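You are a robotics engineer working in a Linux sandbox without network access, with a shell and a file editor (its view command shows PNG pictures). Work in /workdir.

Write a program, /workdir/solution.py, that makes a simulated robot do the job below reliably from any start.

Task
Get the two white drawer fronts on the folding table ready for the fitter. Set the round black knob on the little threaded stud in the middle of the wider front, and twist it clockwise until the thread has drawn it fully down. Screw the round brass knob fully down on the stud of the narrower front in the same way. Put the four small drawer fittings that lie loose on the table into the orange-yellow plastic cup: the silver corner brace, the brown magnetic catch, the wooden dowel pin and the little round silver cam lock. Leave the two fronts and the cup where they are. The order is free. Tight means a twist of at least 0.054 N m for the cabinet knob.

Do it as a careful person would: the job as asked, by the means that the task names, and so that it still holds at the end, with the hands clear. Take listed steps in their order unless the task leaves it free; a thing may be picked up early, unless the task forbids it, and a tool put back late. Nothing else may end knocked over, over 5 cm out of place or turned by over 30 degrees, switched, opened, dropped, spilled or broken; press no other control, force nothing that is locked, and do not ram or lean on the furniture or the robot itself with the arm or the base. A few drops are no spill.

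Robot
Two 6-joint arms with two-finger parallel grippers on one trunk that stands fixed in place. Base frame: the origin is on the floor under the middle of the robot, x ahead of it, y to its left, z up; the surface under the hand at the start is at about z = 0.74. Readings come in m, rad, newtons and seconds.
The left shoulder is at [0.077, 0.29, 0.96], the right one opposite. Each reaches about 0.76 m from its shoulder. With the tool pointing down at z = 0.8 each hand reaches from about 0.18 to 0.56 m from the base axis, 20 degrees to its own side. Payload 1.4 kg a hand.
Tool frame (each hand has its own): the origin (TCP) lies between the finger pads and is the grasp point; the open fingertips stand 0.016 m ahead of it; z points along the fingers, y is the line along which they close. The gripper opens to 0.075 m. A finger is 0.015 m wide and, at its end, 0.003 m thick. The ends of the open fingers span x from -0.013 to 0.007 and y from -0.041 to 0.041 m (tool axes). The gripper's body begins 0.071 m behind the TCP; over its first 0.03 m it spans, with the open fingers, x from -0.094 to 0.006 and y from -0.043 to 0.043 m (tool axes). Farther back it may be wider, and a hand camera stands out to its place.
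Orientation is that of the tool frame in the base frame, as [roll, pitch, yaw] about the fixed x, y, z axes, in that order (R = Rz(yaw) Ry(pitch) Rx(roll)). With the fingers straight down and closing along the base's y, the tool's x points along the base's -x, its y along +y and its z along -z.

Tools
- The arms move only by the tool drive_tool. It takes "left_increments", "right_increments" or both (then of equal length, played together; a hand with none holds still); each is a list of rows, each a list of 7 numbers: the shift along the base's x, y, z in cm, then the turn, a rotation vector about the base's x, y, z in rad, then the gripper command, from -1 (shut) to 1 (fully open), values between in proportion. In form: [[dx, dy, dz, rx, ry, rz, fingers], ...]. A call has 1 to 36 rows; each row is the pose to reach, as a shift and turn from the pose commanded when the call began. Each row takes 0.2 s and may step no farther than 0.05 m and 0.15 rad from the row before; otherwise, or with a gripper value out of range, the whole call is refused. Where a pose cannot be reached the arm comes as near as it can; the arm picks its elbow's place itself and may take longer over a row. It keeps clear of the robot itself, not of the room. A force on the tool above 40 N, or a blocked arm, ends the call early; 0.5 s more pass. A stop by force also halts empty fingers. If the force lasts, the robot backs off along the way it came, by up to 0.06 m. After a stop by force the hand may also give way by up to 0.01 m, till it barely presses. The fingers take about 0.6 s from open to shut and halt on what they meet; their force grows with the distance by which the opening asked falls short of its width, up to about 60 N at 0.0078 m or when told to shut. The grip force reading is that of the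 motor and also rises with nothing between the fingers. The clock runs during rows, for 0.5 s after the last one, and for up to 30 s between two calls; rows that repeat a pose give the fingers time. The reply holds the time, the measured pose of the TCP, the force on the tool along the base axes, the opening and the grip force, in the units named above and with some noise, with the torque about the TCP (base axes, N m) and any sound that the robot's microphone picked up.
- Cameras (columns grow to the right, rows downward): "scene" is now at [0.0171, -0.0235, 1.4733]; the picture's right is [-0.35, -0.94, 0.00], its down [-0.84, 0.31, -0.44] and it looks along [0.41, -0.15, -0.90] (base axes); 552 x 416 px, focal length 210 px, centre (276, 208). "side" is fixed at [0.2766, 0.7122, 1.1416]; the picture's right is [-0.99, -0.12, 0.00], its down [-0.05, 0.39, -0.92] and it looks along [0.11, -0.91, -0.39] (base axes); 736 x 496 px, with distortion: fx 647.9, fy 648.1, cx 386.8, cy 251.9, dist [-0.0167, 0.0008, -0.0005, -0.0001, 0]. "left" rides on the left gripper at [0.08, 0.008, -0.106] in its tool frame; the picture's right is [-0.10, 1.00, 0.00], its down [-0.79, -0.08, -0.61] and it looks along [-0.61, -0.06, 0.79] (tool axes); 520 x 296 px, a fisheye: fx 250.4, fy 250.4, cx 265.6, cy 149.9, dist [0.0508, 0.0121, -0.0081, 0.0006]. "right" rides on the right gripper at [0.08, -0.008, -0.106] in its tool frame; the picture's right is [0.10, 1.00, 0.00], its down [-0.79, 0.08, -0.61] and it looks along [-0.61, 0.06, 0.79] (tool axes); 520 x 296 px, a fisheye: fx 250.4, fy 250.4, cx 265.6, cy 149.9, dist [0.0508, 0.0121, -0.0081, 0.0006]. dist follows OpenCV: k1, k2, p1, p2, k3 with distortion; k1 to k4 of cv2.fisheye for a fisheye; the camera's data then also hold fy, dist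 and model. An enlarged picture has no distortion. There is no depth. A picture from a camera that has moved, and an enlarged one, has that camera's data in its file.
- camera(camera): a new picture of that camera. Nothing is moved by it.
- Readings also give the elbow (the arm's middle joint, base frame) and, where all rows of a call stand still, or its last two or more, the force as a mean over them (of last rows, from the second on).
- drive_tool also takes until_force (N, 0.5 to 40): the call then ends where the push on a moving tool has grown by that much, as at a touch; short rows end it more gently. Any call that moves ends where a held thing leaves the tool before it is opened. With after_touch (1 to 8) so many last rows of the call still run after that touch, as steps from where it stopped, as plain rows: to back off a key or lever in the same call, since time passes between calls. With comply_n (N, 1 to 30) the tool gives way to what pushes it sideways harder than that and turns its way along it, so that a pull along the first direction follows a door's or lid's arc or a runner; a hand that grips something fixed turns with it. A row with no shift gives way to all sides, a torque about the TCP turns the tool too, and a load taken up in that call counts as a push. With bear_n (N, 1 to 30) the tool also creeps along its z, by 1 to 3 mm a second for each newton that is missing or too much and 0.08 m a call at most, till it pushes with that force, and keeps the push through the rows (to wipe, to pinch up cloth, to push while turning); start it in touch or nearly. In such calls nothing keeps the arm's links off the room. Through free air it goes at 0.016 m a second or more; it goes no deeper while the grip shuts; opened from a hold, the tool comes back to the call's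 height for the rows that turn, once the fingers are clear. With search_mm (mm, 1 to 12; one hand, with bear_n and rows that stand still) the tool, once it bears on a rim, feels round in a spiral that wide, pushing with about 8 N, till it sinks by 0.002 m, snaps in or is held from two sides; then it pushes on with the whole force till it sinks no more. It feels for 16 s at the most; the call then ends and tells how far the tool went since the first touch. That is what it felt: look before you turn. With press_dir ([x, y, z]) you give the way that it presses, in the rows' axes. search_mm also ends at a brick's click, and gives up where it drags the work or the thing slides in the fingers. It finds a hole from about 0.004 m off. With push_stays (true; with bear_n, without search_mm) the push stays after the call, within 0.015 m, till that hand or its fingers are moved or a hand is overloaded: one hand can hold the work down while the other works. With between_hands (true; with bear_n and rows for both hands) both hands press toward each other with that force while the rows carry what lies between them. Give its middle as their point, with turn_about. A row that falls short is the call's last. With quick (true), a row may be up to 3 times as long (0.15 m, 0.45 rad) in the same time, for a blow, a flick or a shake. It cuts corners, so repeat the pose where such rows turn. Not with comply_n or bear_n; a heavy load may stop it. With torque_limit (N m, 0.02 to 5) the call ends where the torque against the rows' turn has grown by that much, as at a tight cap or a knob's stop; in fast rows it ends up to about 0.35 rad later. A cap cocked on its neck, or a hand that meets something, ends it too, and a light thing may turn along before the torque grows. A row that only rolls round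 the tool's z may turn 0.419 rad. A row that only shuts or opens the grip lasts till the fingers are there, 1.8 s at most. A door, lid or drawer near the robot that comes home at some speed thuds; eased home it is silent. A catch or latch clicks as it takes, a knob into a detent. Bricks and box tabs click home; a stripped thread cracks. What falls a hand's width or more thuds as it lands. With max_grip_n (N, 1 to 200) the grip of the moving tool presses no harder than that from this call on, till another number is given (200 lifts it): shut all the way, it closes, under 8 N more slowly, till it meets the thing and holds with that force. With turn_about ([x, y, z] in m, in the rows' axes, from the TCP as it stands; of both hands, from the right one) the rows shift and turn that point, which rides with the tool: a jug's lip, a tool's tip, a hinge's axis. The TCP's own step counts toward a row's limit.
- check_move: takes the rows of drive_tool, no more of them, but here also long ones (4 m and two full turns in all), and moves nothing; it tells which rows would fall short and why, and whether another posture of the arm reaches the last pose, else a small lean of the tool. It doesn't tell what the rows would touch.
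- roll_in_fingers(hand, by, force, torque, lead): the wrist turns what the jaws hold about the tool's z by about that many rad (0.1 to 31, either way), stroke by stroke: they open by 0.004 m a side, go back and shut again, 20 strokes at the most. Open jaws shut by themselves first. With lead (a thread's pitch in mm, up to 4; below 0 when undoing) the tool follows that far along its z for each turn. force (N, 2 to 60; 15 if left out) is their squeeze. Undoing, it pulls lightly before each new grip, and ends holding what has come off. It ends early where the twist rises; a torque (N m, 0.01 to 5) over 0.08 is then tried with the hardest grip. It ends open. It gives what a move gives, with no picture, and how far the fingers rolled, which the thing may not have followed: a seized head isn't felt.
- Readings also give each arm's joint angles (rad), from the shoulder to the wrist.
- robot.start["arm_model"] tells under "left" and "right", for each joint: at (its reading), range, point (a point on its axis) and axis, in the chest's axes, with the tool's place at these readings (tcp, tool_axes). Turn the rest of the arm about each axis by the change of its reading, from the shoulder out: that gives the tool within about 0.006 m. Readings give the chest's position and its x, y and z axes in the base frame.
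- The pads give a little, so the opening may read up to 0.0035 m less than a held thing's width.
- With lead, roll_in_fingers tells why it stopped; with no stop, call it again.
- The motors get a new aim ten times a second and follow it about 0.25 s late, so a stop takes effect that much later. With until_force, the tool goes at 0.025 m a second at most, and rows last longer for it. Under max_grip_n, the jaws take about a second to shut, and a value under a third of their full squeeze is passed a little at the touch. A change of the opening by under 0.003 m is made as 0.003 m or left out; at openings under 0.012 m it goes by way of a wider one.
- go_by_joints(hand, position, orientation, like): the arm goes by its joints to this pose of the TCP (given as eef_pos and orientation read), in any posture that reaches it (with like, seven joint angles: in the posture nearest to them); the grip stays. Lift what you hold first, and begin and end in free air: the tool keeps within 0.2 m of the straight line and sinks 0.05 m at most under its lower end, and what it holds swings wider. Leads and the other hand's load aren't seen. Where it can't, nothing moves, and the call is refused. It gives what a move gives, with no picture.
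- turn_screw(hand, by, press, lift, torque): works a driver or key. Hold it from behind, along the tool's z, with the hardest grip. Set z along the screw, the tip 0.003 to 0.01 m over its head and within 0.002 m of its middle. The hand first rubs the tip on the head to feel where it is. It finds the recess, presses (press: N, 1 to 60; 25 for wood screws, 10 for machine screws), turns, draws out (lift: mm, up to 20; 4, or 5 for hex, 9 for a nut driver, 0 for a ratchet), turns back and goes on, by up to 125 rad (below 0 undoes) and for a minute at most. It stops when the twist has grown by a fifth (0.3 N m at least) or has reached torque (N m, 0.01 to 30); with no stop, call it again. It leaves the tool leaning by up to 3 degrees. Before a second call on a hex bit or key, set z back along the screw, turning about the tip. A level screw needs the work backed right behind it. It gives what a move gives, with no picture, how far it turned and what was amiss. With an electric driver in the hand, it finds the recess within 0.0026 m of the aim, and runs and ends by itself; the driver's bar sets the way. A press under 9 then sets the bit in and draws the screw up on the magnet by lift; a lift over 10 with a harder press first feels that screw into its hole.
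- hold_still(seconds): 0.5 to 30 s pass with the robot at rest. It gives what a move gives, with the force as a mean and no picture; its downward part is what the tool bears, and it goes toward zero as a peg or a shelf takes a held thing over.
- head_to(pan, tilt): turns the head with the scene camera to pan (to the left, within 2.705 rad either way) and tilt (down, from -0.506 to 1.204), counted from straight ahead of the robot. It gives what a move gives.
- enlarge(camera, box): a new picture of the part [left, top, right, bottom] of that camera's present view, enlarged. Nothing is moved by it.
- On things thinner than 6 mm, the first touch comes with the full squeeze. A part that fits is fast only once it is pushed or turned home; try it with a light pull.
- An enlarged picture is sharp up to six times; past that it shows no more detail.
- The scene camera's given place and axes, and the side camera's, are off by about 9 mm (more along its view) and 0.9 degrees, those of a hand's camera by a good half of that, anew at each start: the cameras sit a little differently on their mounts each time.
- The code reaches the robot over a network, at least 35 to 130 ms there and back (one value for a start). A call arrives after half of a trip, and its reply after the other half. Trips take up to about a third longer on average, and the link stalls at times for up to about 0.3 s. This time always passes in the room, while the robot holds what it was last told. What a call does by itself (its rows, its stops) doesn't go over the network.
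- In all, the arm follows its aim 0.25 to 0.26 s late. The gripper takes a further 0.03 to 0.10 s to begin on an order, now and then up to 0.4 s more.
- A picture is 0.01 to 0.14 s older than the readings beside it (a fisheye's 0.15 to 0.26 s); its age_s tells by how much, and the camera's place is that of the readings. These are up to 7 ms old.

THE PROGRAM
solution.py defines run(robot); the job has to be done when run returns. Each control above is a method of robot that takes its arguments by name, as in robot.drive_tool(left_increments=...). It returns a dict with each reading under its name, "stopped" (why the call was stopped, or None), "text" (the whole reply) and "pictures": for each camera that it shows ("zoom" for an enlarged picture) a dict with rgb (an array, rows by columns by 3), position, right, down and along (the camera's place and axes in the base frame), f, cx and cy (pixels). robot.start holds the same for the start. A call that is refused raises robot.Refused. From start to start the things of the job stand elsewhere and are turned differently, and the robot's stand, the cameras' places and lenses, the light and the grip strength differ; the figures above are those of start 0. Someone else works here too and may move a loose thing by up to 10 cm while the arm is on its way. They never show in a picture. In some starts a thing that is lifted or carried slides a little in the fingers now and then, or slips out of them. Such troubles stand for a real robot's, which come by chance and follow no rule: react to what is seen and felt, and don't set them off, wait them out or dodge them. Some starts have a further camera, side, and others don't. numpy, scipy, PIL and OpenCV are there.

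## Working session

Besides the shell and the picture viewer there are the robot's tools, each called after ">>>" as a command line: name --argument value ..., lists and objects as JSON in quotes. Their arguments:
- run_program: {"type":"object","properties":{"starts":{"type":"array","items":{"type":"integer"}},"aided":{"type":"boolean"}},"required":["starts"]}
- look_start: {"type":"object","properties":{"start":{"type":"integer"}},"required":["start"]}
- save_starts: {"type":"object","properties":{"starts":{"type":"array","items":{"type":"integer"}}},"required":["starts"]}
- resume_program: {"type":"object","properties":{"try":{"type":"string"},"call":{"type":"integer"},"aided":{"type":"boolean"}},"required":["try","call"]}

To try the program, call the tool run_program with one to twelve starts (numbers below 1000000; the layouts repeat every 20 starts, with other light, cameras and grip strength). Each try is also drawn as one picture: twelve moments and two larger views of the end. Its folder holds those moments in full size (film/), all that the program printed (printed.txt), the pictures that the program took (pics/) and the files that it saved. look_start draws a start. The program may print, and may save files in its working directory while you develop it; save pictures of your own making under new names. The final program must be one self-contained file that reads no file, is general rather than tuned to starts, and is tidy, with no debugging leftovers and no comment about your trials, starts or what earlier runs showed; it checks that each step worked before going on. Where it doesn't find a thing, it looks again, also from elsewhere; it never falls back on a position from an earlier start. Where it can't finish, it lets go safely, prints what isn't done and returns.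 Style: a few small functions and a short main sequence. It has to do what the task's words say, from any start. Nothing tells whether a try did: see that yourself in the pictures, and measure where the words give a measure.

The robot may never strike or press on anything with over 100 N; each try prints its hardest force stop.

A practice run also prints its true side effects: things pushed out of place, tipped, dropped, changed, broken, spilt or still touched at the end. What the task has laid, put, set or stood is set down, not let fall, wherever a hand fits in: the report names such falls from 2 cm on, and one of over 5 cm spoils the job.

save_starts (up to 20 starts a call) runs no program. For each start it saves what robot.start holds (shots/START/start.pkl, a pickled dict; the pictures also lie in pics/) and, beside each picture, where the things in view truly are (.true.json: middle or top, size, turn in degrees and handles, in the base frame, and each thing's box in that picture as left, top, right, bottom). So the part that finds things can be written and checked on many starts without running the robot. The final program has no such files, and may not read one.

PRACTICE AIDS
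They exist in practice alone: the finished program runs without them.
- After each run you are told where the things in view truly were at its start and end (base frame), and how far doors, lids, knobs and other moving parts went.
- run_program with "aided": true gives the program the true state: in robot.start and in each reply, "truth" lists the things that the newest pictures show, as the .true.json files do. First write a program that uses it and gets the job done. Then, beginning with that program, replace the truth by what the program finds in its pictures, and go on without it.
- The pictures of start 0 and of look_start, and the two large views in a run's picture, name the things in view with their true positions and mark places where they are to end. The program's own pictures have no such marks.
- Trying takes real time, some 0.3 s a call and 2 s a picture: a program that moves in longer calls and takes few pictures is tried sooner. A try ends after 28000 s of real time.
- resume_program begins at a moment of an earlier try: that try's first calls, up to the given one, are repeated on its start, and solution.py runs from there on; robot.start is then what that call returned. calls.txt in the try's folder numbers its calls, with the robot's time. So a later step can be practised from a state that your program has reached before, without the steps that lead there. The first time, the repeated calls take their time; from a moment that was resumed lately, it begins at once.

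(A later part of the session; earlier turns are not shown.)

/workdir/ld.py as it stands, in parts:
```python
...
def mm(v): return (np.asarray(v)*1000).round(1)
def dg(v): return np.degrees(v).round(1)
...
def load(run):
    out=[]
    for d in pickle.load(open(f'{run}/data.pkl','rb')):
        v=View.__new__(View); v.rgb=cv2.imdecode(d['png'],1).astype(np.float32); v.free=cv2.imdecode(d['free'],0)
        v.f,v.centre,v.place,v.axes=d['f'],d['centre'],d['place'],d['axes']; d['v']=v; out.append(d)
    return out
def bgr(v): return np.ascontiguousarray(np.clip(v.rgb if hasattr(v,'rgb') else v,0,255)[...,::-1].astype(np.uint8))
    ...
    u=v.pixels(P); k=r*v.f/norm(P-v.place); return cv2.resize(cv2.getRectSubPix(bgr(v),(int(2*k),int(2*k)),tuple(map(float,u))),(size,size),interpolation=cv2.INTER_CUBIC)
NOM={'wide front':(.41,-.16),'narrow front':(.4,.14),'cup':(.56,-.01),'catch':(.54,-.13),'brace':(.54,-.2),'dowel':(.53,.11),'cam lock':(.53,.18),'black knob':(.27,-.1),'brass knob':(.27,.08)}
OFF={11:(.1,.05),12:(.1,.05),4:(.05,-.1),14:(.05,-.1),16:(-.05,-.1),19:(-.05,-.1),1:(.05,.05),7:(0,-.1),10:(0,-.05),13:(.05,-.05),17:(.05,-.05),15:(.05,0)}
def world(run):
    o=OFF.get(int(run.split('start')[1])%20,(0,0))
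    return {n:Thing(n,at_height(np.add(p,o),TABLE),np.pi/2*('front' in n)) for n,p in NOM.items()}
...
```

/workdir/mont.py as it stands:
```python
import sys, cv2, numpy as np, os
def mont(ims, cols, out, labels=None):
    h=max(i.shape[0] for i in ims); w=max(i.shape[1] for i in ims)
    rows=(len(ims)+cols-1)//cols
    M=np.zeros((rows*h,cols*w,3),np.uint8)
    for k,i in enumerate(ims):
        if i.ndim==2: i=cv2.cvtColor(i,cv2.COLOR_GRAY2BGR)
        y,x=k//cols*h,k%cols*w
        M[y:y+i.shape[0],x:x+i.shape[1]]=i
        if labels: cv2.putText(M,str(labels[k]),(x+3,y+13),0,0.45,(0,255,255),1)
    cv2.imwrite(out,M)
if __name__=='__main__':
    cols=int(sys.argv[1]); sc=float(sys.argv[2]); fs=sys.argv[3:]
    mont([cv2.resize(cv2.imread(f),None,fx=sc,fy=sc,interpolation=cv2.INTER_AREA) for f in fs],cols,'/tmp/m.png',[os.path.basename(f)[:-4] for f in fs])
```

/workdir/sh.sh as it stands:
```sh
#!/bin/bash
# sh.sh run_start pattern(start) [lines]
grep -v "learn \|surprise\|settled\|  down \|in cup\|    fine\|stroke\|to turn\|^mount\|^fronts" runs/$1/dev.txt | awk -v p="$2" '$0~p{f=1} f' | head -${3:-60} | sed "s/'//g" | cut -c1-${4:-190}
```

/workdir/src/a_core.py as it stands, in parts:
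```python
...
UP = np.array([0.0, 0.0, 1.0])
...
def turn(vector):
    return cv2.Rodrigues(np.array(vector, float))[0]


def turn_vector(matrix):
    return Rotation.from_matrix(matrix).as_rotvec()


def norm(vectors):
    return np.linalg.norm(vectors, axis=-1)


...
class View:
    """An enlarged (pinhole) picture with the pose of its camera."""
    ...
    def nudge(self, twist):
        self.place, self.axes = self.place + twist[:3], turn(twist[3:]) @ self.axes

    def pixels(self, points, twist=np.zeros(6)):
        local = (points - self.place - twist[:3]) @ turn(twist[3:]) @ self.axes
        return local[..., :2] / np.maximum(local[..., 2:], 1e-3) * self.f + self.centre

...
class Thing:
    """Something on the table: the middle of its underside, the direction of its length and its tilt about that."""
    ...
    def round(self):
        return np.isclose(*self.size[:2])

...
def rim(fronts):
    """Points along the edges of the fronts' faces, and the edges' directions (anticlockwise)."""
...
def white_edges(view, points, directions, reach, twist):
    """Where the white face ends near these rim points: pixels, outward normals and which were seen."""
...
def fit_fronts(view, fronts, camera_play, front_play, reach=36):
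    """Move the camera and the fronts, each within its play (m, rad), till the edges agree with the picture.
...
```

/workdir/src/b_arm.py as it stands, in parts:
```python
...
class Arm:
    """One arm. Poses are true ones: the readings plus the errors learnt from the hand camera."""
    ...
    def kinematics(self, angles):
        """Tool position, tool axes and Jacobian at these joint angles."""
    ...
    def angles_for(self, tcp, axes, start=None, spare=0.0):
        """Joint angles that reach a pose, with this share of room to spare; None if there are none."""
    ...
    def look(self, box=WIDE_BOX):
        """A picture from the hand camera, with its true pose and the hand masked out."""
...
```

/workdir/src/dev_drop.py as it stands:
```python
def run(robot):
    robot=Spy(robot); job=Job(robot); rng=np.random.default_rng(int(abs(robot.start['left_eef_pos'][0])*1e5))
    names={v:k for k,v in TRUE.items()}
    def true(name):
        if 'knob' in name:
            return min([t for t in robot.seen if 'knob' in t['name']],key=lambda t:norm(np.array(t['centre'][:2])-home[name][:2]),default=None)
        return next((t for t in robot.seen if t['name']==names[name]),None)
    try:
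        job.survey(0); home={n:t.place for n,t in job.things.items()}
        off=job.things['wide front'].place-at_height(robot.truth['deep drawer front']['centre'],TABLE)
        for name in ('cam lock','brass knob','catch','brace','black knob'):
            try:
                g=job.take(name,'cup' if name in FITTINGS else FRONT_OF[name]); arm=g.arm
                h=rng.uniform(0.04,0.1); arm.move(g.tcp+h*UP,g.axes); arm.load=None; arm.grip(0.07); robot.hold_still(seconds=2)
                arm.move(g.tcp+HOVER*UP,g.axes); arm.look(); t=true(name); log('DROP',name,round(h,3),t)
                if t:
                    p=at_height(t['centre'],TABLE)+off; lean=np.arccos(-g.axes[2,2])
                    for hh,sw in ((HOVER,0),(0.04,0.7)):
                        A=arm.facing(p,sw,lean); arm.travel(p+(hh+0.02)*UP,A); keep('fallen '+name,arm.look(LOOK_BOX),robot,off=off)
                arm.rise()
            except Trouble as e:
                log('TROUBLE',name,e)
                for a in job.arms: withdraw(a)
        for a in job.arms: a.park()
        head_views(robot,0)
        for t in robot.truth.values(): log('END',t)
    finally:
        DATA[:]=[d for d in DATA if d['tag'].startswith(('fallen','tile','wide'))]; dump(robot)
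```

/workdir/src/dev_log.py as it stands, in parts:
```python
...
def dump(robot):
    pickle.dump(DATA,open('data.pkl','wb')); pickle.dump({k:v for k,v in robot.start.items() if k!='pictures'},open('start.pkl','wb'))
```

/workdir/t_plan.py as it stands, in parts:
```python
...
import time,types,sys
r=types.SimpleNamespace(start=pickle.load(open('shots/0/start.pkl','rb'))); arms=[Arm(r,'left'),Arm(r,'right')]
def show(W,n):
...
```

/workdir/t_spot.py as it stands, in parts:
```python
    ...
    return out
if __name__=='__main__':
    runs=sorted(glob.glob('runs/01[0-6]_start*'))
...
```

```bash
cd /workdir && ./sh.sh 016_start84 "== brass knob 715" 26 200; echo; ./sh.sh 016_start84 "== brass knob 475" 6 200; grep -n "surprise" runs/016_start84/dev.txt | awk '$3>30' | head; echo; ./sh.sh 016_start87 "== black knob 351" 26 200
```

```text
== brass knob 715 1996 1338.3
  grasp left [299.3 -80.6 770. ] z [0. 0.] y [57.3 -2.2  0. ] 60.0 tilt 0.0
   spot brass knob 0.63 [4.9 0.5] 0.0
   spot brass knob 0.57 [ 2.  -1.5] 0.0
   round brass knob [ -0.6  -5.8 -16.2] [-0.   0.1] 0.74
   spot brass knob 0.57 [-0.3  1.3] 0.0
   round brass knob [-0.1 -0.1  0.5] [-0.   2.7] 0.7
  gripped # 764 t 1447.1 tcp [300.7 -87.7 756.5] z [-0.4  0.1] j6 -0.639 F [-1.5  0.3 18.1] T [-0.16  0.06  0.09] w 0.0308 21.1
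  swings [ 1.8 -1.8]
  stud [445.4  51.9 760. ] # 773 [(small , [0.45, 0.04, 0.749], 90.0, 0, 0.74), (cabine, [0.447, 0.036, 0.82], 146.0, 180, 0.805)]
   spot stud 0.41 [ 0.1 -0.7] 0.0
   spot brass knob 0.34 [-3.5 -6.1] 0.0
   round brass knob [ 3.3 -0.2 -6.1] [-0.3 -6.6] 0.66
  in hand [ 0.9  0.9 36. ] [6.6 0.3] tcp [445.6  52.  822.4]
   spot brass knob 0.32 [-1.5 -3.3] 0.0
   round brass knob [-8.7  1.7 12.1] [ 8.4 -7.1] 0.64
  in hand [ 9.5  5.5 17.9] [ 7.  -8.4] tcp [448.7  55.6 809.1]
  over [-5.8 -4.6 32.5] # 779 [(small , [0.45, 0.04, 0.749], 90.0, 0, 0.74), (cabine, [0.45, 0.039, 0.807], 146.0, 174, 0.791)]
   spot brass knob 0.27 [-4.6 -2.1] 0.0
TROUBLE brass knob the brass knob is not where it was 784
  found cup [(0.7, 608, -102, 740, 0, *), (0.7, 607, -102, 740, 0), (0.19, 313, -47, 740, 0), (0.15, 290, -110, 740, 0)]
  found dowel [(0.43, 635, -87, 740, 107), (0.38, 575, 232, 740, 97), (0.31, 623, -59, 740, 33), (0.3, 623, -59, 740, 33)]
  found cam lock [(0.41, 444, -249, 759, 74), (0.39, 444, -249, 759, 78), (0.25, 215, 197, 740, 72), (0.25, 627, -116, 740, 198)]
  found catch [(0.58, 626, -107, 740, 21), (0.58, 639, -85, 740, 104), (0.37, 571, 235, 740, 88), (0.3, 663, -506, 740, 29)]
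  found brace [(0.35, 370, -368, 759, 270), (0.31, 226, 205, 740, 52), (0.31, 228, 207, 740, 218), (0.23, 505, -124, 759, 185)]
  found black knob [(0.91, 453, -254, 759, 0, *), (0.9, 452, -254, 759, 0), (0.24, 195, -202, 740, 0), (0.22, 236, 209, 740, 0)]

== brass knob 475 1281 847.1
TROUBLE brass knob the front is not where it was 488
  found cup [(0.82, 607, -104, 740, 0, *), (0.82, 608, -104, 740, 0), (0.2, 304, -49, 740, 0)]
  found dowel [(0.47, 625, -111, 740, 19), (0.42, 604, 220, 740, -1), (0.37, 575, 232, 740, 100), (0.28, 601, -144, 740, 123)]
  found cam lock [(0.27, 251, 24, 740, 112), (0.26, 284, -140, 740, 100), (0.24, 215, 197, 740, 80), (0.22, 415, -367, 759, -8)]
  found catch [(0.56, 624, -110, 740, 20), (0.53, 624, -110, 740, 20), (0.39, 569, 229, 740, 99), (0.28, 661, -509, 740, 6)]
149:   surprise 35.0
309:   surprise 293.5
456:   surprise 147.0

== black knob 351 1008 636.8
  grasp right [258.  -91.2 770. ] z [0. 0.] y [-41.6  39.4   0. ] 60.0 tilt 0.0
   spot black knob 0.64 [-0.8 -4.5] 0.0
   spot black knob 0.52 [ 2.5 -1.2] 0.0
   round black knob [  4.    5.7 -16.6] [1.1 7.5] 0.66
   spot black knob 0.57 [ 0.8 -0.7] 0.0
   round black knob [ 1.1  0.6 -1.3] [1.8 7.2] 0.6
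  gripped # 400 t 752.9 tcp [257.3 -86.1 753.3] z [-0.8  0.5] j6 0.005 F [ 1.6  3.1 27. ] T [-0.03  0.25 -0.1 ] w 0.0309 21.4
  swings [ 1.8 -1.8]
  stud [ 406.2 -262.7  758.4] # 411 [(deep d, [0.41, -0.26, 0.749], 90.0, 0, 0.74), (cabine, [0.412, -0.262, 0.817], -31.0, 179, 0.803)]
   spot stud 0.45 [ 0.4 -0.5] 0.0
   spot black knob 0.36 [ 0.3 -4.6] 0.0
   round black knob [-2.9 -1.5  5.3] [ 0.1 -9.4] 0.59
  in hand [ 3.6 -0.2 24.4] [ 9.4 -0.1] tcp [ 406.3 -261.6  820.1]
   spot black knob 0.37 [-0.5 -1.5] 0.0
   round black knob [-11.   -2.   16.2] [-0.1 -3. ] 0.68
  in hand [10.9 -1.  14. ] [3.  0.1] tcp [ 403.8 -256.2  795.3]
  over [ 2.6 -5.1 24.9] # 416 [(deep d, [0.41, -0.26, 0.749], 90.0, 0, 0.74), (cabine, [0.409, -0.257, 0.793], -31.0, 170, 0.775)]
   spot black knob 0.36 [ 0.6 -3.8] 0.0
   round black knob [-5.9 -1.5 10.7] [ 9.3 -3.2] 0.59
  in hand [ 8.4  3.  19.2] [ 3.1 -9.3] tcp [ 401.8 -253.1  783.6]
  over [-4.6  0.1  6.4] # 423 [(deep d, [0.41, -0.26, 0.749], 90.0, 0, 0.74), (cabine, [0.407, -0.254, 0.781], -31.0, 176, 0.765)]
   spot black knob 0.35 [-2.3 -5.4] 0.0
   round black knob [-4.7 -4.7  9. ] [12.6 -4.6] 0.63
  in hand [ 7.2  4.2 20. ] [  4.6 -12.5] tcp [ 403.2 -253.9  790.4]
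  over [-1.6  1.1 11.9] # 431 [(deep d, [0.41, -0.26, 0.749], 90.0, 0, 0.74), (cabine, [0.408, -0.255, 0.788], -31.0, 170, 0.77)]
```

```bash
cd /workdir && sed -n '298,310p;446,457p' runs/016_start84/dev.txt | cut -c1-150; grep -n "^fronts" runs/016_start84/dev.txt | cut -c1-150; grep -n -B12 "TROUBLE survey" runs/016_start87/dev.txt | cut -c1-170 | tail -5;  grep -n "^fronts" runs/016_start87/dev.txt | cut -c1-150; grep -h "surprise" runs/01[0-6]*/dev.txt | awk '{print $2}' | sort -n | awk '{a[NR]=$1} END{print NR, a[int(NR*.5)],a[int(NR*.9)],a[int(NR*.99)],a[int(NR*.997)]; for(i=NR-25;i<=NR;i++) printf "%s ",a[i]}'
```

```text
  found catch [(0.66, 625, -109, 740, 17), (0.61, 625, -108, 740, 17), (0.37, 570, 229, 740, 98), (0.3, 662, -506, 740, 24)]
  found brace [(0.35, 622, -113, 740, 201), (0.28, 228, 206, 740, 39), (0.27, 228, 205, 740, 219), (0.22, 389, 167, 740, 264)]
  found black knob [(np.float64(0.65), 419, -358, 759, 1, 't68', '*'), (np.float64(0.53), 421, -361, 759, 232, 't68'), (np.float64(0.4), 416, -353, 75
  found brass knob [(0.8, 317, -12, 740, 0, '*'), (0.33, 601, -99, 740, 0), (0.22, 608, -132, 740, 0), (0.2, 610, -135, 740, 0)]
== brass knob 475 1281 847.1
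   surprise 4.5
   learn [-13.9   3.6  -1.8] [-2.2 -0.6  4.8] rest [-0.1  0.2 -0.2] [-0.1 -0.   0.1]
   surprise 2.4
   learn [-1.1 -4.2 -0.3] [ 0.4 -0.4 -0. ] rest [-0.5 -2.3 -0. ] [ 0.2 -0.2  0. ]
   surprise 6.3
   learn [ 3.4  3.6 -2.1] [-0.3  0.3  0.3] rest [ 1.8  1.6 -0.7] [0.  0.1 0.2]
   surprise 293.5
TROUBLE brass knob the front is not where it was 488
   spot black knob 0.85 [-1.3 -2.7] 0.0
   round black knob [ 2.2  0.  -3.5] [0.  0.9] 1.0
  gap 0.9 foot [ 458.8 -252.6  759.5] front [ 458.3 -249.9  739.6] 87.4 # 691 [('deep d', [0.455, -0.264, 0.749], 88.0, 0, 0.74), ('cabine', [0.455, -
== brass knob 692 1928 1306.0
   surprise 4.2
   learn [-11.1   6.1  -1.6] [-2.1 -0.7  4.7] rest [-0.1  0.2 -0.2] [-0.1 -0.   0.1]
   surprise 2.2
   learn [-0.6 -3.7 -0.3] [ 0.4 -0.4 -0.2] rest [-0.3 -2.  -0.1] [ 0.2 -0.1 -0. ]
   surprise 7.1
   learn [ 3.4  4.5 -2.3] [-0.4  0.3  0.2] rest [ 1.7  2.  -0.7] [0.  0.1 0.2]
   surprise 147.0
TROUBLE brass knob the front is not where it was 706
1:fronts [(0.91, 462.9, -250.8, 740.0, 90.0), (0.91, 451.7, 48.8, 740.0, 90.0)]
69:fronts [(0.91, 462.8, -250.8, 740.0, 90.0), (0.91, 451.7, 48.8, 740.0, 89.4)]
132:fronts [(0.78, 461.7, -247.9, 740.0, 89.4), (0.9, 453.3, 49.7, 740.0, 89.4)]
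186:fronts [(0.91, 463.5, -253.2, 740.0, 90.0), (0.91, 454.6, 47.9, 740.0, 90.0)]
240:fronts [(0.91, 462.9, -251.4, 740.0, 90.0), (0.91, 451.7, 48.3, 740.0, 89.4)]
294:fronts [(0.91, 462.9, -251.3, 740.0, 89.4), (0.91, 451.7, 48.3, 740.0, 89.4)]
311:fronts [(0.78, 462.1, -250.6, 740.0, 90.0), (0.9, 453.3, 50.5, 740.0, 89.4)]
341:fronts [(0.9, 463.6, -252.9, 740.0, 90.0), (0.91, 454.7, 48.3, 740.0, 90.0)]
458:fronts [(0.77, 456.1, -249.7, 740.0, 88.0), (0.91, 451.4, 50.5, 740.0, 90.0)]
506:fronts [(0.78, 456.1, -249.7, 740.0, 88.0), (0.91, 451.7, 48.9, 740.0, 89.4)]
549:fronts [(0.7, 454.4, -249.7, 740.0, 86.8), (0.89, 453.3, 51.0, 740.0, 89.4)]
588:fronts [(0.81, 455.4, -254.2, 740.0, 87.4), (0.91, 454.7, 48.4, 740.0, 90.0)]
433-  grasp right [ 510.6 -304.3  756. ] z [0. 0.] y [ 4.8 57.1  0. ] 66.0 tilt 0.0
434-   spot brace 0.35 [ -5.8 -14.6] 269.2
435-TROUBLE brace the brace is not where it was 687
436-fronts [(0.9, 409.1, -268.4, 740.0, 90.0), (0.64, 267.1, -257.3, 740.0, 90.0)]
437:TROUBLE survey the front's edges are not where they were 693
1:fronts [(0.88, 408.7, -266.7, 740.0, 90.0), (0.92, 399.0, 32.2, 740.0, 90.6)]
71:fronts [(0.88, 408.7, -266.6, 740.0, 90.0), (0.92, 399.0, 32.3, 740.0, 90.6)]
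162:fronts [(0.68, 410.7, -267.6, 740.0, 90.0), (0.9, 401.2, 32.7, 740.0, 90.0)]
191:fronts [(0.91, 409.0, -268.9, 740.0, 90.6), (0.9, 398.7, 31.8, 740.0, 90.0)]
221:fronts [(0.88, 412.3, -267.7, 740.0, 90.6), (0.92, 399.1, 31.8, 740.0, 90.6)]
280:fronts [(0.88, 408.5, -267.1, 740.0, 90.0), (0.91, 398.9, 33.9, 740.0, 90.0)]
311:fronts [(0.68, 410.5, -264.8, 740.0, 90.0), (0.91, 401.4, 31.9, 740.0, 90.0)]
436:fronts [(0.9, 409.1, -268.4, 740.0, 90.0), (0.64, 267.1, -257.3, 740.0, 90.0)]
438:fronts [(0.88, 409.9, -266.4, 740.0, 90.0), (0.73, 395.6, 31.6, 740.0, 87.4)]
465:fronts [(0.88, 409.9, -266.4, 740.0, 90.0), (0.74, 395.6, 31.7, 740.0, 87.4)]
617:fronts [(0.64, 411.7, -245.1, 740.0, 86.8), (0.79, 395.2, 36.2, 740.0, 87.4)]
646:fronts [(0.7, 408.4, -248.5, 740.0, 86.6), (0.6, 381.1, -261.9, 740.0, 88.0)]
2666 1.4 5.9 17.8 47.6
18.9 20.4 20.4 20.5 20.6 21.8 21.8 22.5 23.2 26.2 27.1 27.7 27.8 28.4 28.8 32.5 35.0 47.6 49.2 49.6 75.6 86.2 100.3 147.0 214.7 293.5 
```

```bash
cd /workdir && cat > t_w.py <<'E'
from ld import *
D=[d for d in load('runs/016_start87') if d['tag']=='wide']
ims=[cv2.resize(bgr(d['v']),None,fx=0.7,fy=0.7,interpolation=cv2.INTER_AREA) for d in D[6:12]]
mont(ims,3,'/tmp/m.png',[str(d['n']) for d in D[6:12]])
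E
python3 t_w.py; ls runs/016_start84/pics | wc -l;  ls runs/016_start84/pics | sed -n '1,6p'; sed -n '486,489p' runs/016_start84/calls.txt | cut -c1-200
```

```text
454
000_left.json
000_left.png
000_right.json
000_right.png
000_scene.json
000_scene.png
486 901.3 s drive_tool
487 902.4 s hold_still
488 902.4 s enlarge
489 903.8 s drive_tool
```

View /tmp/m.png

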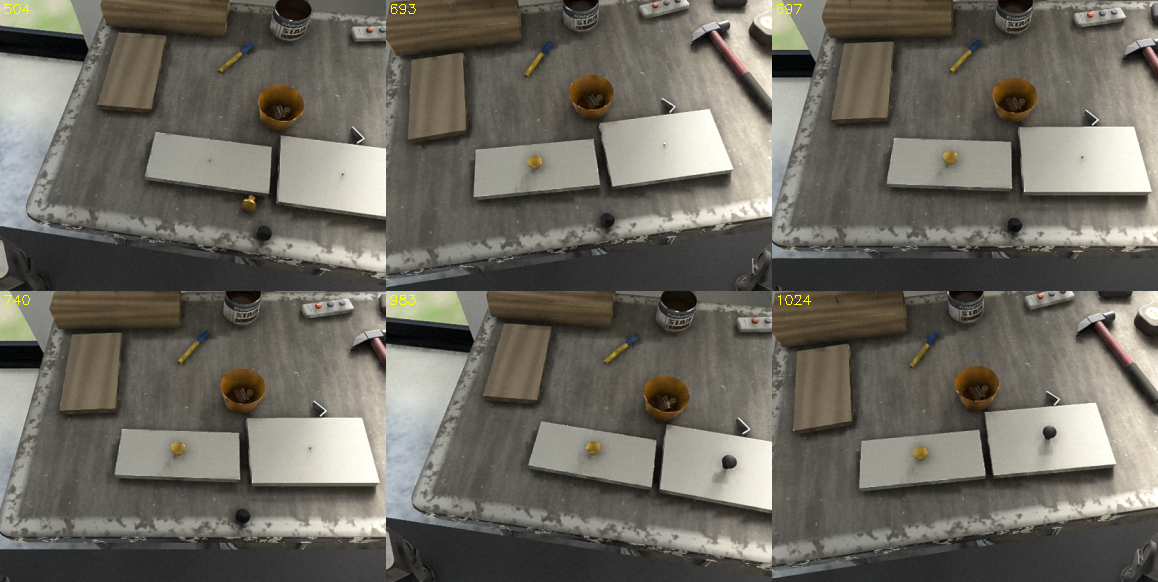

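```bash
cd /workdir && ls runs/016_start84/pics/*zoom*.png | wc -l; grep -c enlarge runs/016_start84/calls.txt; k=$(head -488 runs/016_start84/calls.txt | grep -c enlarge); echo $k; ls runs/016_start84/pics/*.png | sed -n "$((k)),$((k+5))p"; python3 - <<E
from mont import mont
import cv2,glob
f=sorted(glob.glob('runs/016_start84/pics/*zoom*.png')); k=$k
mont([cv2.imread(x) for x in f[k-4:k]],4,'/tmp/m.png',[x[-14:] for x in f[k-4:k]])
E
```

```text
223
223
113
runs/016_start84/pics/513_zoom.png
runs/016_start84/pics/519_zoom.png
runs/016_start84/pics/520_zoom.png
runs/016_start84/pics/521_zoom.png
runs/016_start84/pics/522_zoom.png
runs/016_start84/pics/523_zoom.png
```

View /tmp/m.png

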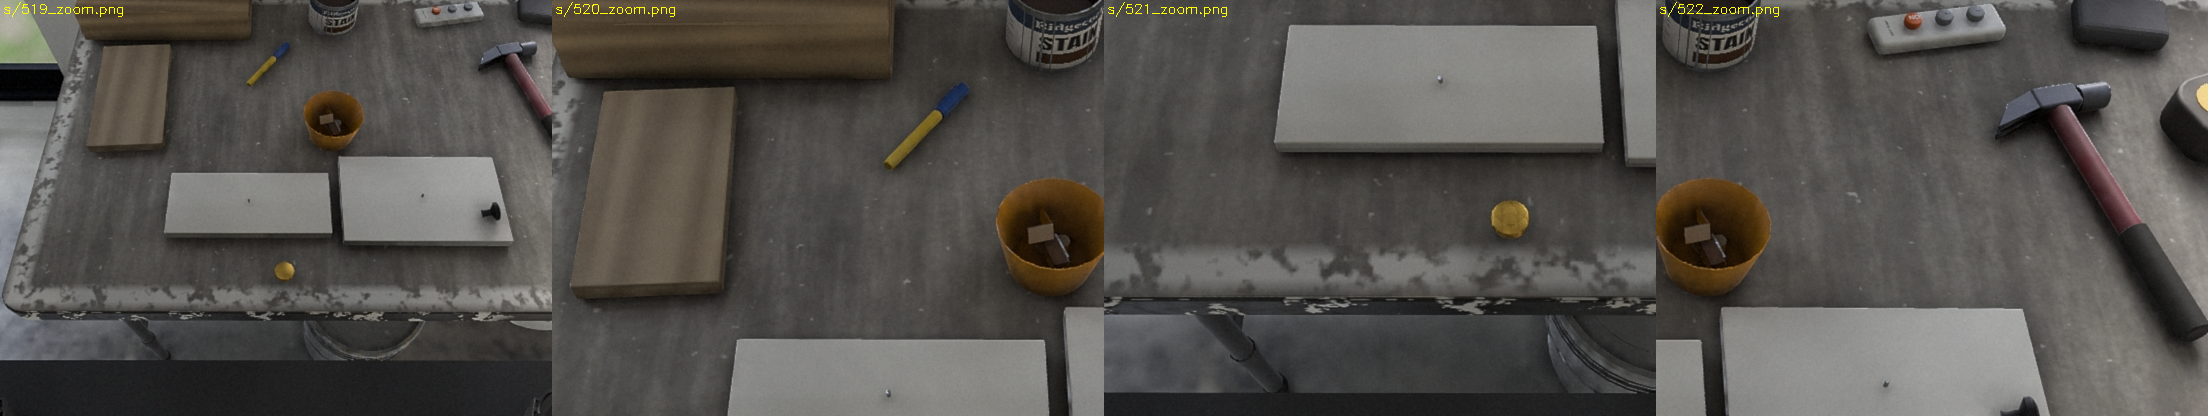

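```bash
cd /workdir && python3 - <<E
from mont import mont
import cv2,glob,os
f=sorted(glob.glob('runs/016_start84/pics/*zoom*.png'),key=lambda x:int(os.path.basename(x).split('_')[0])); k=113
mont([cv2.resize(cv2.imread(x),None,fx=.75,fy=.75) for x in f[k-4:k]],4,'/tmp/m.png',[x[-14:] for x in f[k-4:k]])
E
```

```text
(no output)
```

View /tmp/m.png

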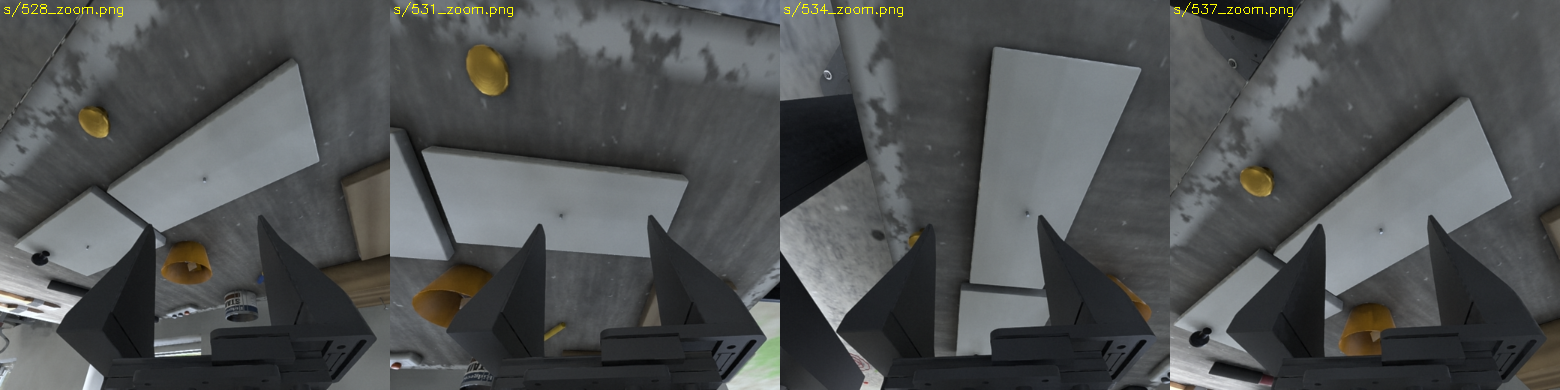

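```bash
cd /workdir && cat > t_cal.py <<'E'
from ld import *
import json,types
run='runs/016_start84'
D=load(run); st=pickle.load(open(run+'/start.pkl','rb'))
m=[d['meta'] for d in D if d['meta'] and d['meta']['side']=='left' and d['n']>500][0]
arm=Arm(types.SimpleNamespace(start=st),'left'); 
ims=[]
for n in (528,531,534,537):
    j=json.load(open(f'{run}/pics/{n}_zoom.json')); 
    pic=dict(j,rgb=cv2.imread(f'{run}/pics/{n}_zoom.png')[...,::-1])
    v=View(pic)
    # tool pose from camera pose
    Rm=m['raw'][1]; 
    arm.errors=np.zeros(16); tcp0,ax0,_=arm.kinematics(m['q']); Rc=ax0.T@Rm; pc=ax0.T@(m['raw'][0]-tcp0)
    ax=v.axes@Rc.T; tcp=v.place-ax@pc; q=arm.angles_for(tcp,ax)
    from scipy.spatial.transform import Rotation as Ro
    arm.errors=m['errors']; arm.mount=m['mount']
    rd={'left_joint angles':q,'left_eef_pos':tcp,'left_orientation':Ro.from_matrix(ax).as_euler('xyz'),'left_width':0.075,'left_force':[0,0,0]}
    arm.robot=types.SimpleNamespace(hold_still=lambda seconds:rd,enlarge=lambda **k:{'pictures':{'zoom':pic}},n=0)
    v=arm.look()
    fr=Thing('narrow front',np.array([.4517,.0488,.74]),np.radians(89.6))
    im=bgr(v); im[v.free==0]//=2
    for k in range(4):
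        rng=np.random.default_rng(k); w=copy.copy(v); t0=rng.normal(0,1,6)*np.repeat([.002,.005],3)*(k>0); w.nudge(t0)
        try:
            tw,cov,(f,)=fit_fronts(w,[fr],(0.03,0.08),(0.001,0.004),24); print(n,mm((tw+t0)[:3]),dg((tw+t0)[3:]),mm(np.sqrt(np.diag(cov))))
        except Trouble as e: print(n,e); continue
        if k==0:
            e,_,seen=white_edges(w,*rim([f]),3,tw)
            for p in w.pixels(rim([fr])[0]): cv2.circle(im,tuple(map(int,p)),1,(255,0,0),-1)
            for p in w.pixels(rim([f])[0],tw): cv2.circle(im,tuple(map(int,p)),1,(0,0,255),-1)
            for p in e[seen]: cv2.circle(im,tuple(map(int,p)),1,(0,255,0),-1)
    ims.append(im)
mont(ims[1:],3,'/tmp/m.png',['']*3)
E
python3 t_cal.py
```

```text
528 [6.3 3.8 0.7] [-0.  -0.1 -0.3] [1.3 2.1 1.7 5.7 5.4 4.1]
528 [6.3 3.9 0.7] [-0.  -0.1 -0.3] [1.3 2.1 1.7 5.7 5.4 4.1]
528 [6.3 3.8 0.7] [-0.  -0.1 -0.2] [1.3 2.1 1.7 5.7 5.4 4.1]
528 [6.3 3.8 0.8] [-0.  -0.1 -0.2] [1.3 2.1 1.7 5.7 5.4 4.1]
531 [4.6 0.2 0.2] [ 0.2 -0.3 -0.4] [1.  2.1 0.6 5.4 3.4 4.1]
531 [4.6 0.2 0.2] [ 0.2 -0.3 -0.4] [1.  2.1 0.6 5.4 3.4 4.1]
531 [4.6 0.2 0.2] [ 0.2 -0.3 -0.4] [1.  2.1 0.6 5.4 3.4 4. ]
531 [4.6 0.2 0.2] [ 0.2 -0.3 -0.4] [1.  2.1 0.6 5.4 3.4 4.1]
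534 [ 9.2  4.8 -0.8] [-0.1  0.1 -0.2] [1.7 1.1 1.1 3.4 7.4 3.2]
534 [ 9.2  4.8 -0.8] [-0.1  0.1 -0.2] [1.7 1.1 1.1 3.4 7.4 3.2]
534 [ 9.2  4.8 -0.8] [-0.1  0.1 -0.2] [1.7 1.1 1.1 3.4 7.4 3.2]
534 [ 9.2  4.8 -0.8] [-0.1  0.1 -0.2] [1.7 1.1 1.1 3.5 7.4 3.2]
537 [-10.6  32.8 -83.8] [ -3.4 -17.2  -4.6] [ 1.1  3.2 11.6  6.3 41.7  9.3]
537 [-10.7  33.1 -84.8] [ -3.4 -17.4  -4.6] [ 1.1  3.2 11.8  6.3 42.2  9.3]
537 [-10.7  33.1 -85.1] [ -3.4 -17.5  -4.5] [ 1.2  3.2 11.6  6.2 41.5  9. ]
537 [ 7.1 -0.   3.8] [ 0.3  0.6 -0.3] [ 3.5  3.3  5.5  8.2 22.3  6.3]
```

View /tmp/m.png

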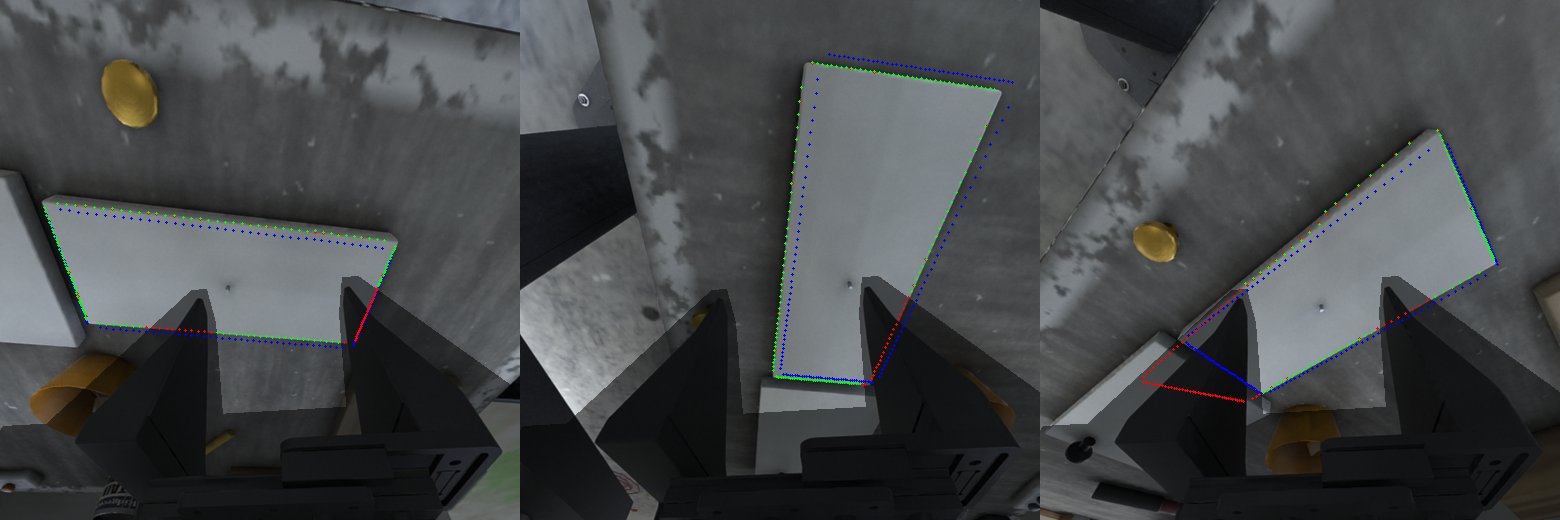

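```bash
cd /workdir && cat runs/016_start84/pics/537_zoom.json | tr -d ' \n' | cut -c1-500; echo; cat > t_mkcal.py <<'E'
from ld import *
import json,types,sys
from scipy.spatial.transform import Rotation as Ro
out=[]
for run in sorted(glob.glob('runs/01[126]_start*')):
    try: D=load(run); st=pickle.load(open(run+'/start.pkl','rb'))
    except Exception: continue
    W=world(run)
    wide=[d for d in D if d['tag']=='wide'][0]['v']
    tw,_,fr=fit_fronts(wide,[W['wide front'],W['narrow front']],(0.007,0.012),(0.02,0.05),16) if True else None
    fs=sorted(glob.glob(run+'/pics/*zoom.json'),key=lambda x:int(os.path.basename(x).split('_')[0]))
    cnt={'left':0,'right':0}
    for f in fs:
        j=json.load(open(f))
        if not 260<j['f']<400 or j['position'][2]>1.3: continue
        best=None
        for side in('left','right'):
            ms=[d['meta'] for d in D if d.get('meta') and d['meta']['side']==side and d['tag']!='mount']
            if not ms: continue
            m=ms[0]; arm=Arm(types.SimpleNamespace(start=st),side)
            axes=np.column_stack([j[k] for k in('right','down','along')]); axes=turn(turn_vector(axes))
            tcp0,ax0,_=arm.kinematics(m['q']); Rc=ax0.T@m['raw'][1]; pc=ax0.T@(m['raw'][0]-tcp0)
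            ax=axes@Rc.T; tcp=np.array(j['position'])-ax@pc
            front=min(fr,key=lambda t:norm(t.place-tcp))
            if (front.name=='wide front')!=(side=='right'): continue
            q=arm.angles_for(tcp,ax)
            if q is None or tcp[2]<0.85: continue
            best=(arm,m,q,tcp,ax,side,front)
        if not best: continue
        arm,m,q,tcp,ax,side,front=best
        if cnt[side]>=5: continue
        cnt[side]+=1
        pic=dict(j,rgb=cv2.imread(f[:-4]+'png')[...,::-1])
        arm.errors=m['errors']; arm.mount=m['mount']
        rd={side+'_joint angles':q,side+'_eef_pos':tcp,side+'_orientation':Ro.from_matrix(ax).as_euler('xyz'),side+'_width':0.075,side+'_force':[0,0,0]}
        arm.robot=types.SimpleNamespace(hold_still=lambda seconds:rd,enlarge=lambda **k:{'pictures':{'zoom':pic}},n=0)
        v=arm.look()
        out.append(dict(f=f,free=cv2.imencode('.png',v.free)[1],ff=v.f,centre=v.centre,place=v.place,axes=v.axes,front=(front.name,front.place,front.yaw)))
print(len(out)); pickle.dump(out,open('/tmp/cal.pkl','wb'))
E
sed -i 's/^    tw,_,fr=fit_fronts(\(.*\)) if True else None/    try: tw,_,fr=fit_fronts(\1)\n    except Trouble: continue/' t_mkcal.py; time python3 t_mkcal.py
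```

```text
{"position":[0.3433,0.1282,0.9693],"right":[0.6958,0.7183,0.0078],"down":[0.5788,-0.567,0.586],"along":[0.4254,-0.4033,-0.8102],"f":270.7,"cx":271.2,"cy":316.3,"age_s":0.227}

80
real	0m19.821s
user	0m17.795s
sys	0m1.088s
```

```bash
cd /workdir && python3 - <<'E'
from ld import *
for r in ('011_start41','012_start61','013_start0'):
    D=load('runs/'+r); print(r,Counter(d['tag'] for d in D),sum(bool(d.get('meta')) for d in D),os.path.exists(f'runs/{r}/start.pkl'),len(glob.glob(f'runs/{r}/pics/*')))
E
du -sh runs; df -h /workdir | tail -1
```

```text
2.0G	runs
/dev/vda        252G  3.4G   78G   5% /Traceback (most recent call last):
  File "<stdin>", line 3, in <module>
  File "/workdir/ld.py", line 12, in load
    for d in pickle.load(open(f'{run}/data.pkl','rb')):
                         ~~~~^^^^^^^^^^^^^^^^^^^^^^^^
FileNotFoundError: [Errno 2] No such file or directory: 'runs/011_start41/data.pkl'
```

```bash
cd /workdir && ls runs/*/data.pkl | sed 's/runs.//; s/.data.pkl//' | tr '\n' ' '; echo; for r in runs/01[0-6]_*; do echo -n "$(basename $r):$(ls $r/pics 2>/dev/null| wc -l) "; done; python3 - <<'E'
import pickle,collections
print(collections.Counter(d['f'].split('/')[1] for d in pickle.load(open('/tmp/cal.pkl','rb'))))
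E
```

```text
006_start1 006_start11 006_start16 006_start3 006_start4 006_start9 007_start0 007_start11 007_start16 007_start4 008_start0 008_start11 008_start16 008_start4 009_start16 009_start4 010_start21 010_start22 010_start23 010_start25 010_start26 010_start27 010_start28 010_start32 010_start33 010_start34 010_start39 011_start43 011_start44 011_start46 011_start50 011_start52 011_start53 011_start54 012_start62 012_start64 012_start65 012_start67 012_start68 012_start71 012_start75 012_start76 013_start0 013_start10 013_start15 013_start16 013_start2 013_start3 013_start5 013_start7 016_start80 016_start81 016_start84 016_start87 016_start91 016_start93 016_start95 016_start96 
010_start21:0 010_start22:0 010_start23:0 010_start25:0 010_start26:0 010_start27:0 010_start28:0 010_start32:0 010_start33:0 010_start34:0 010_start36:0 010_start39:0 011_start41:0 011_start43:0 011_start44:0 011_start46:0 011_start47:0 011_start50:0 011_start51:0 011_start52:0 011_start53:0 011_start54:0 011_start56:0 011_start59:0 012_start61:0 012_start62:0 012_start64:0 012_start65:0 012_start67:0 012_start68:0 012_start71:0 012_start72:0 012_start73:0 012_start75:0 012_start76:0 012_start79:0 013_start0:110 013_start10:96 013_start15:124 013_start16:110 013_start2:100 013_start3:118 013_start5:118 013_start7:112 014_start64:8 014_start72:8 015_start64:8 016_start80:388 016_start81:486 016_start84:454 016_start87:488 016_start91:510 016_start93:582 016_start95:398 016_start96:464 Counter({'016_start80': 10, '016_start81': 10, '016_start84': 10, '016_start87': 10, '016_start91': 10, '016_start93': 10, '016_start95': 10, '016_start96': 10})
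```

```bash
cd /workdir && sed -i 's/01\[126\]_start/01[36]_start/; s/cnt\[side\]>=5/cnt[side]>=11/' t_mkcal.py && python3 t_mkcal.py && cat > t_cal2.py <<'E'
from ld import *
import sys
from multiprocessing import Pool
C=pickle.load(open('/tmp/cal.pkl','rb'))
def view(d):
    v=View.__new__(View); v.rgb=cv2.imread(d['f'][:-4]+'png')[...,::-1].astype(np.float32); v.free=cv2.imdecode(d['free'],0)
    v.f,v.centre,v.place,v.axes=d['ff'],d['centre'],d['place'],d['axes']; return v
def one(i):
    d=C[i]; v=view(d); fr=Thing(*d['front']); R=[]
    for k in range(4):
        rng=np.random.default_rng(k+10*i); w=copy.copy(v); t0=rng.normal(0,1,6)*np.repeat([.003,.008],3); w.nudge(t0)
        try:
            tw,cov,(f,)=fit_fronts(w,[fr],(0.03,0.08),(0.001,0.004),24 if k%2 else 36); R.append(tw+t0)
        except Trouble: R.append(np.full(6,np.nan))
    return np.array(R)
if __name__=='__main__':
    R=np.array(Pool(2).map(one,range(len(C)))); np.save(f'/tmp/cal_{sys.argv[1]}.npy',R)
    ang=np.degrees(norm(R[...,3:])); sh=norm(R[...,:3])*1000
    print('nan',np.isnan(ang).sum(),'of',ang.size,'ang>1.5,3,6',[(ang>a).sum() for a in(1.5,3,6)],'median',np.nanmedian(ang),np.nanmedian(sh),'scatter>1mm',(np.nanmax(norm(R[...,:3]-np.nanmedian(R[...,:3],1)[:,None]),1)>0.001).sum())
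    print([(i,C[i]['f'][9:16],C[i]['f'][-13:-10],ang[i].round(1).tolist()) for i in range(len(C)) if not (ang[i]<2).all()])
E
time OMP_NUM_THREADS=1 python3 t_cal2.py old 2>&1 | grep -v Warn | cut -c1-2500
```

```text
275
  print('nan',np.isnan(ang).sum(),'of',ang.size,'ang>1.5,3,6',[(ang>a).sum() for a in(1.5,3,6)],'median',np.nanmedian(ang),np.nanmedian(sh),'scatter>1mm',(np.nanmax(norm(R[...,:3]-np.nanmedian(R[...,:3],1)[:,None]),1)>0.001).sum())
nan 61 of 1100 ang>1.5,3,6 [np.int64(123), np.int64(97), np.int64(35)] median 0.31232930180929075 2.918245359735151 scatter>1mm 18
[(5, 'start0/', '037', [6.2, 10.0, 6.2, 10.3]), (11, 'start0/', '141', [nan, 6.0, 6.1, 6.0]), (18, 'start15', '036', [4.4, 4.4, 3.5, 4.4]), (24, 'start15', '140', [3.6, 5.4, 3.6, 3.6]), (30, 'start15', '174', [3.6, 3.6, 3.6, 3.6]), (31, 'start15', '224', [3.6, 5.3, 3.6, 3.6]), (42, 'start16', '101', [8.0, 8.0, 8.0, nan]), (48, 'start3/', '036', [4.9, 4.9, 4.9, 4.9]), (54, 'start3/', '132', [5.8, 4.8, 5.8, 5.8]), (60, 'start3/', '214', [5.8, 5.8, 5.8, 5.6]), (66, 'start5/', '037', [3.4, 3.4, 3.4, 3.4]), (73, 'start5/', '139', [3.0, 3.1, 3.0, 3.0]), (79, 'start5/', '218', [3.0, 3.0, 3.0, 3.0]), (83, 'start7/', '029', [2.3, 2.3, 2.3, 2.3]), (85, 'start7/', '037', [7.1, 7.1, 7.1, 7.1]), (92, 'start7/', '140', [4.5, nan, nan, 4.5]), (98, 'start7/', '206', [nan, nan, 4.4, nan]), (104, 'start80', '038', [12.9, 7.0, 7.5, 6.8]), (105, 'start80', '061', [nan, nan, nan, nan]), (111, 'start80', '138', [nan, 7.5, nan, 7.0]), (117, 'start80', '220', [nan, nan, nan, nan]), (126, 'start81', '036', [6.1, 6.1, 6.1, 6.1]), (132, 'start81', '137', [6.1, 6.1, 6.1, 6.1]), (133, 'start81', '160', [nan, nan, nan, nan]), (149, 'start84', '062', [nan, nan, nan, nan]), (155, 'start84', '112', [2.5, 2.5, 2.5, 2.5]), (161, 'start84',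 '165', [2.5, 2.5, 2.5, 2.5]), (164, 'start84', '219', [0.2, 2.8, 0.2, 1.0]), (170, 'start87', '038', [3.5, 3.5, 3.5, 3.5]), (174, 'start87', '107', [2.9, 2.9, 3.0, 3.0]), (179, 'start87', '160', [2.7, 2.9, 2.8, 2.7]), (186, 'start87', '252', [1.7, nan, nan, nan]), (192, 'start91', '037', [nan, nan, nan, nan]), (193, 'start91', '061', [nan, nan, nan, nan]), (199, 'start91', '126', [6.3, nan, nan, nan]), (214, 'start93', '038', [3.8, 3.8, 3.8, 3.8]), (215, 'start93', '062', [nan, nan, nan, nan]), (221, 'start93', '139', [3.8, 3.8, 3.8, 3.8]), (227, 'start93', '200', [nan, nan, nan, nan]), (233, 'start95', '025', [0.3, nan, 0.3, 0.3]), (236, 'start95', '036', [nan, 6.1, 3.8, 3.8]), (237, 'start95', '059', [nan, nan, nan, nan]), (243, 'start95', '139', [3.8, 3.8, 3.8, 5.0]), (258, 'start96', '038', [9.2, 9.2, 9.2, nan]), (259, 'start96', '058', [nan, nan, nan, nan]), (265, 'start96', '124', [9.2, nan, 9.2, nan]), (271, 'start96', '202', [0.5, 0.5, 0.6, nan])]
real	0m56.720s
user	1m51.336s
sys	0m0.143s
```

```bash
cd /workdir && python3 - <<'E'
from ld import *
C=pickle.load(open('/tmp/cal.pkl','rb')); R=np.load('/tmp/cal_old.npy'); K=[]
for i,d in enumerate(C):
    v=View.__new__(View); v.f,v.centre,v.place,v.axes=d['ff'],d['centre'],d['place'],d['axes']
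    u=v.pixels(d['front'][1]+0.019*UP)
    if abs(u[0]-270)<45 and 130<u[1]<340: K.append(i)
print(len(K)); pickle.dump([C[i] for i in K],open('/tmp/cal.pkl','wb')); np.save('/tmp/cal_old.npy',R[K]); R=R[K]
ang=np.degrees(norm(R[...,3:])); print(np.isnan(ang).sum(),[(ang>a).sum() for a in(1,1.5,3,6)],[(i,C[K[i]]['f'][9:16],C[K[i]]['f'][-13:-10],ang[i].round(1).tolist()) for i in range(len(K)) if not (ang[i]<1.5).all()])
E
```

```text
210
20 [np.int64(126), np.int64(122), np.int64(97), np.int64(35)] [(4, 'start0/', '037', [6.2, 10.0, 6.2, 10.3]), (10, 'start0/', '141', [nan, 6.0, 6.1, 6.0]), (15, 'start15', '036', [4.4, 4.4, 3.5, 4.4]), (20, 'start15', '140', [3.6, 5.4, 3.6, 3.6]), (25, 'start15', '174', [3.6, 3.6, 3.6, 3.6]), (26, 'start15', '224', [3.6, 5.3, 3.6, 3.6]), (29, 'start16', '030', [1.8, 1.1, 1.0, 1.1]), (36, 'start16', '101', [8.0, 8.0, 8.0, nan]), (41, 'start3/', '036', [4.9, 4.9, 4.9, 4.9]), (45, 'start3/', '132', [5.8, 4.8, 5.8, 5.8]), (50, 'start3/', '214', [5.8, 5.8, 5.8, 5.6]), (55, 'start5/', '037', [3.4, 3.4, 3.4, 3.4]), (60, 'start5/', '139', [3.0, 3.1, 3.0, 3.0]), (65, 'start5/', '218', [3.0, 3.0, 3.0, 3.0]), (67, 'start7/', '029', [2.3, 2.3, 2.3, 2.3]), (69, 'start7/', '037', [7.1, 7.1, 7.1, 7.1]), (74, 'start7/', '140', [4.5, nan, nan, 4.5]), (79, 'start7/', '206', [nan, nan, 4.4, nan]), (84, 'start80', '038', [12.9, 7.0, 7.5, 6.8]), (89, 'start80', '138', [nan, 7.5, nan, 7.0]), (100, 'start81', '036', [6.1, 6.1, 6.1, 6.1]), (105, 'start81', '137', [6.1, 6.1, 6.1, 6.1]), (116, 'start84', '038', [1.7, 1.7, 1.7, 1.7]), (120, 'start84', '112', [2.5, 2.5, 2.5, 2.5]), (125, 'start84', '165', [2.5, 2.5, 2.5, 2.5]), (127, 'start84', '219', [0.2, 2.8, 0.2, 1.0]), (133, 'start87', '038', [3.5, 3.5, 3.5, 3.5]), (135, 'start87', '107', [2.9, 2.9, 3.0, 3.0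]), (139, 'start87', '160', [2.7, 2.9, 2.8, 2.7]), (150, 'start91', '037', [nan, nan, nan, nan]), (155, 'start91', '126', [6.3, nan, nan, nan]), (164, 'start93', '038', [3.8, 3.8, 3.8, 3.8]), (169, 'start93', '139', [3.8, 3.8, 3.8, 3.8]), (179, 'start95', '036', [nan, 6.1, 3.8, 3.8]), (184, 'start95', '139', [3.8, 3.8, 3.8, 5.0]), (195, 'start96', '038', [9.2, 9.2, 9.2, nan]), (201, 'start96', '124', [9.2, nan, 9.2, nan])]
```

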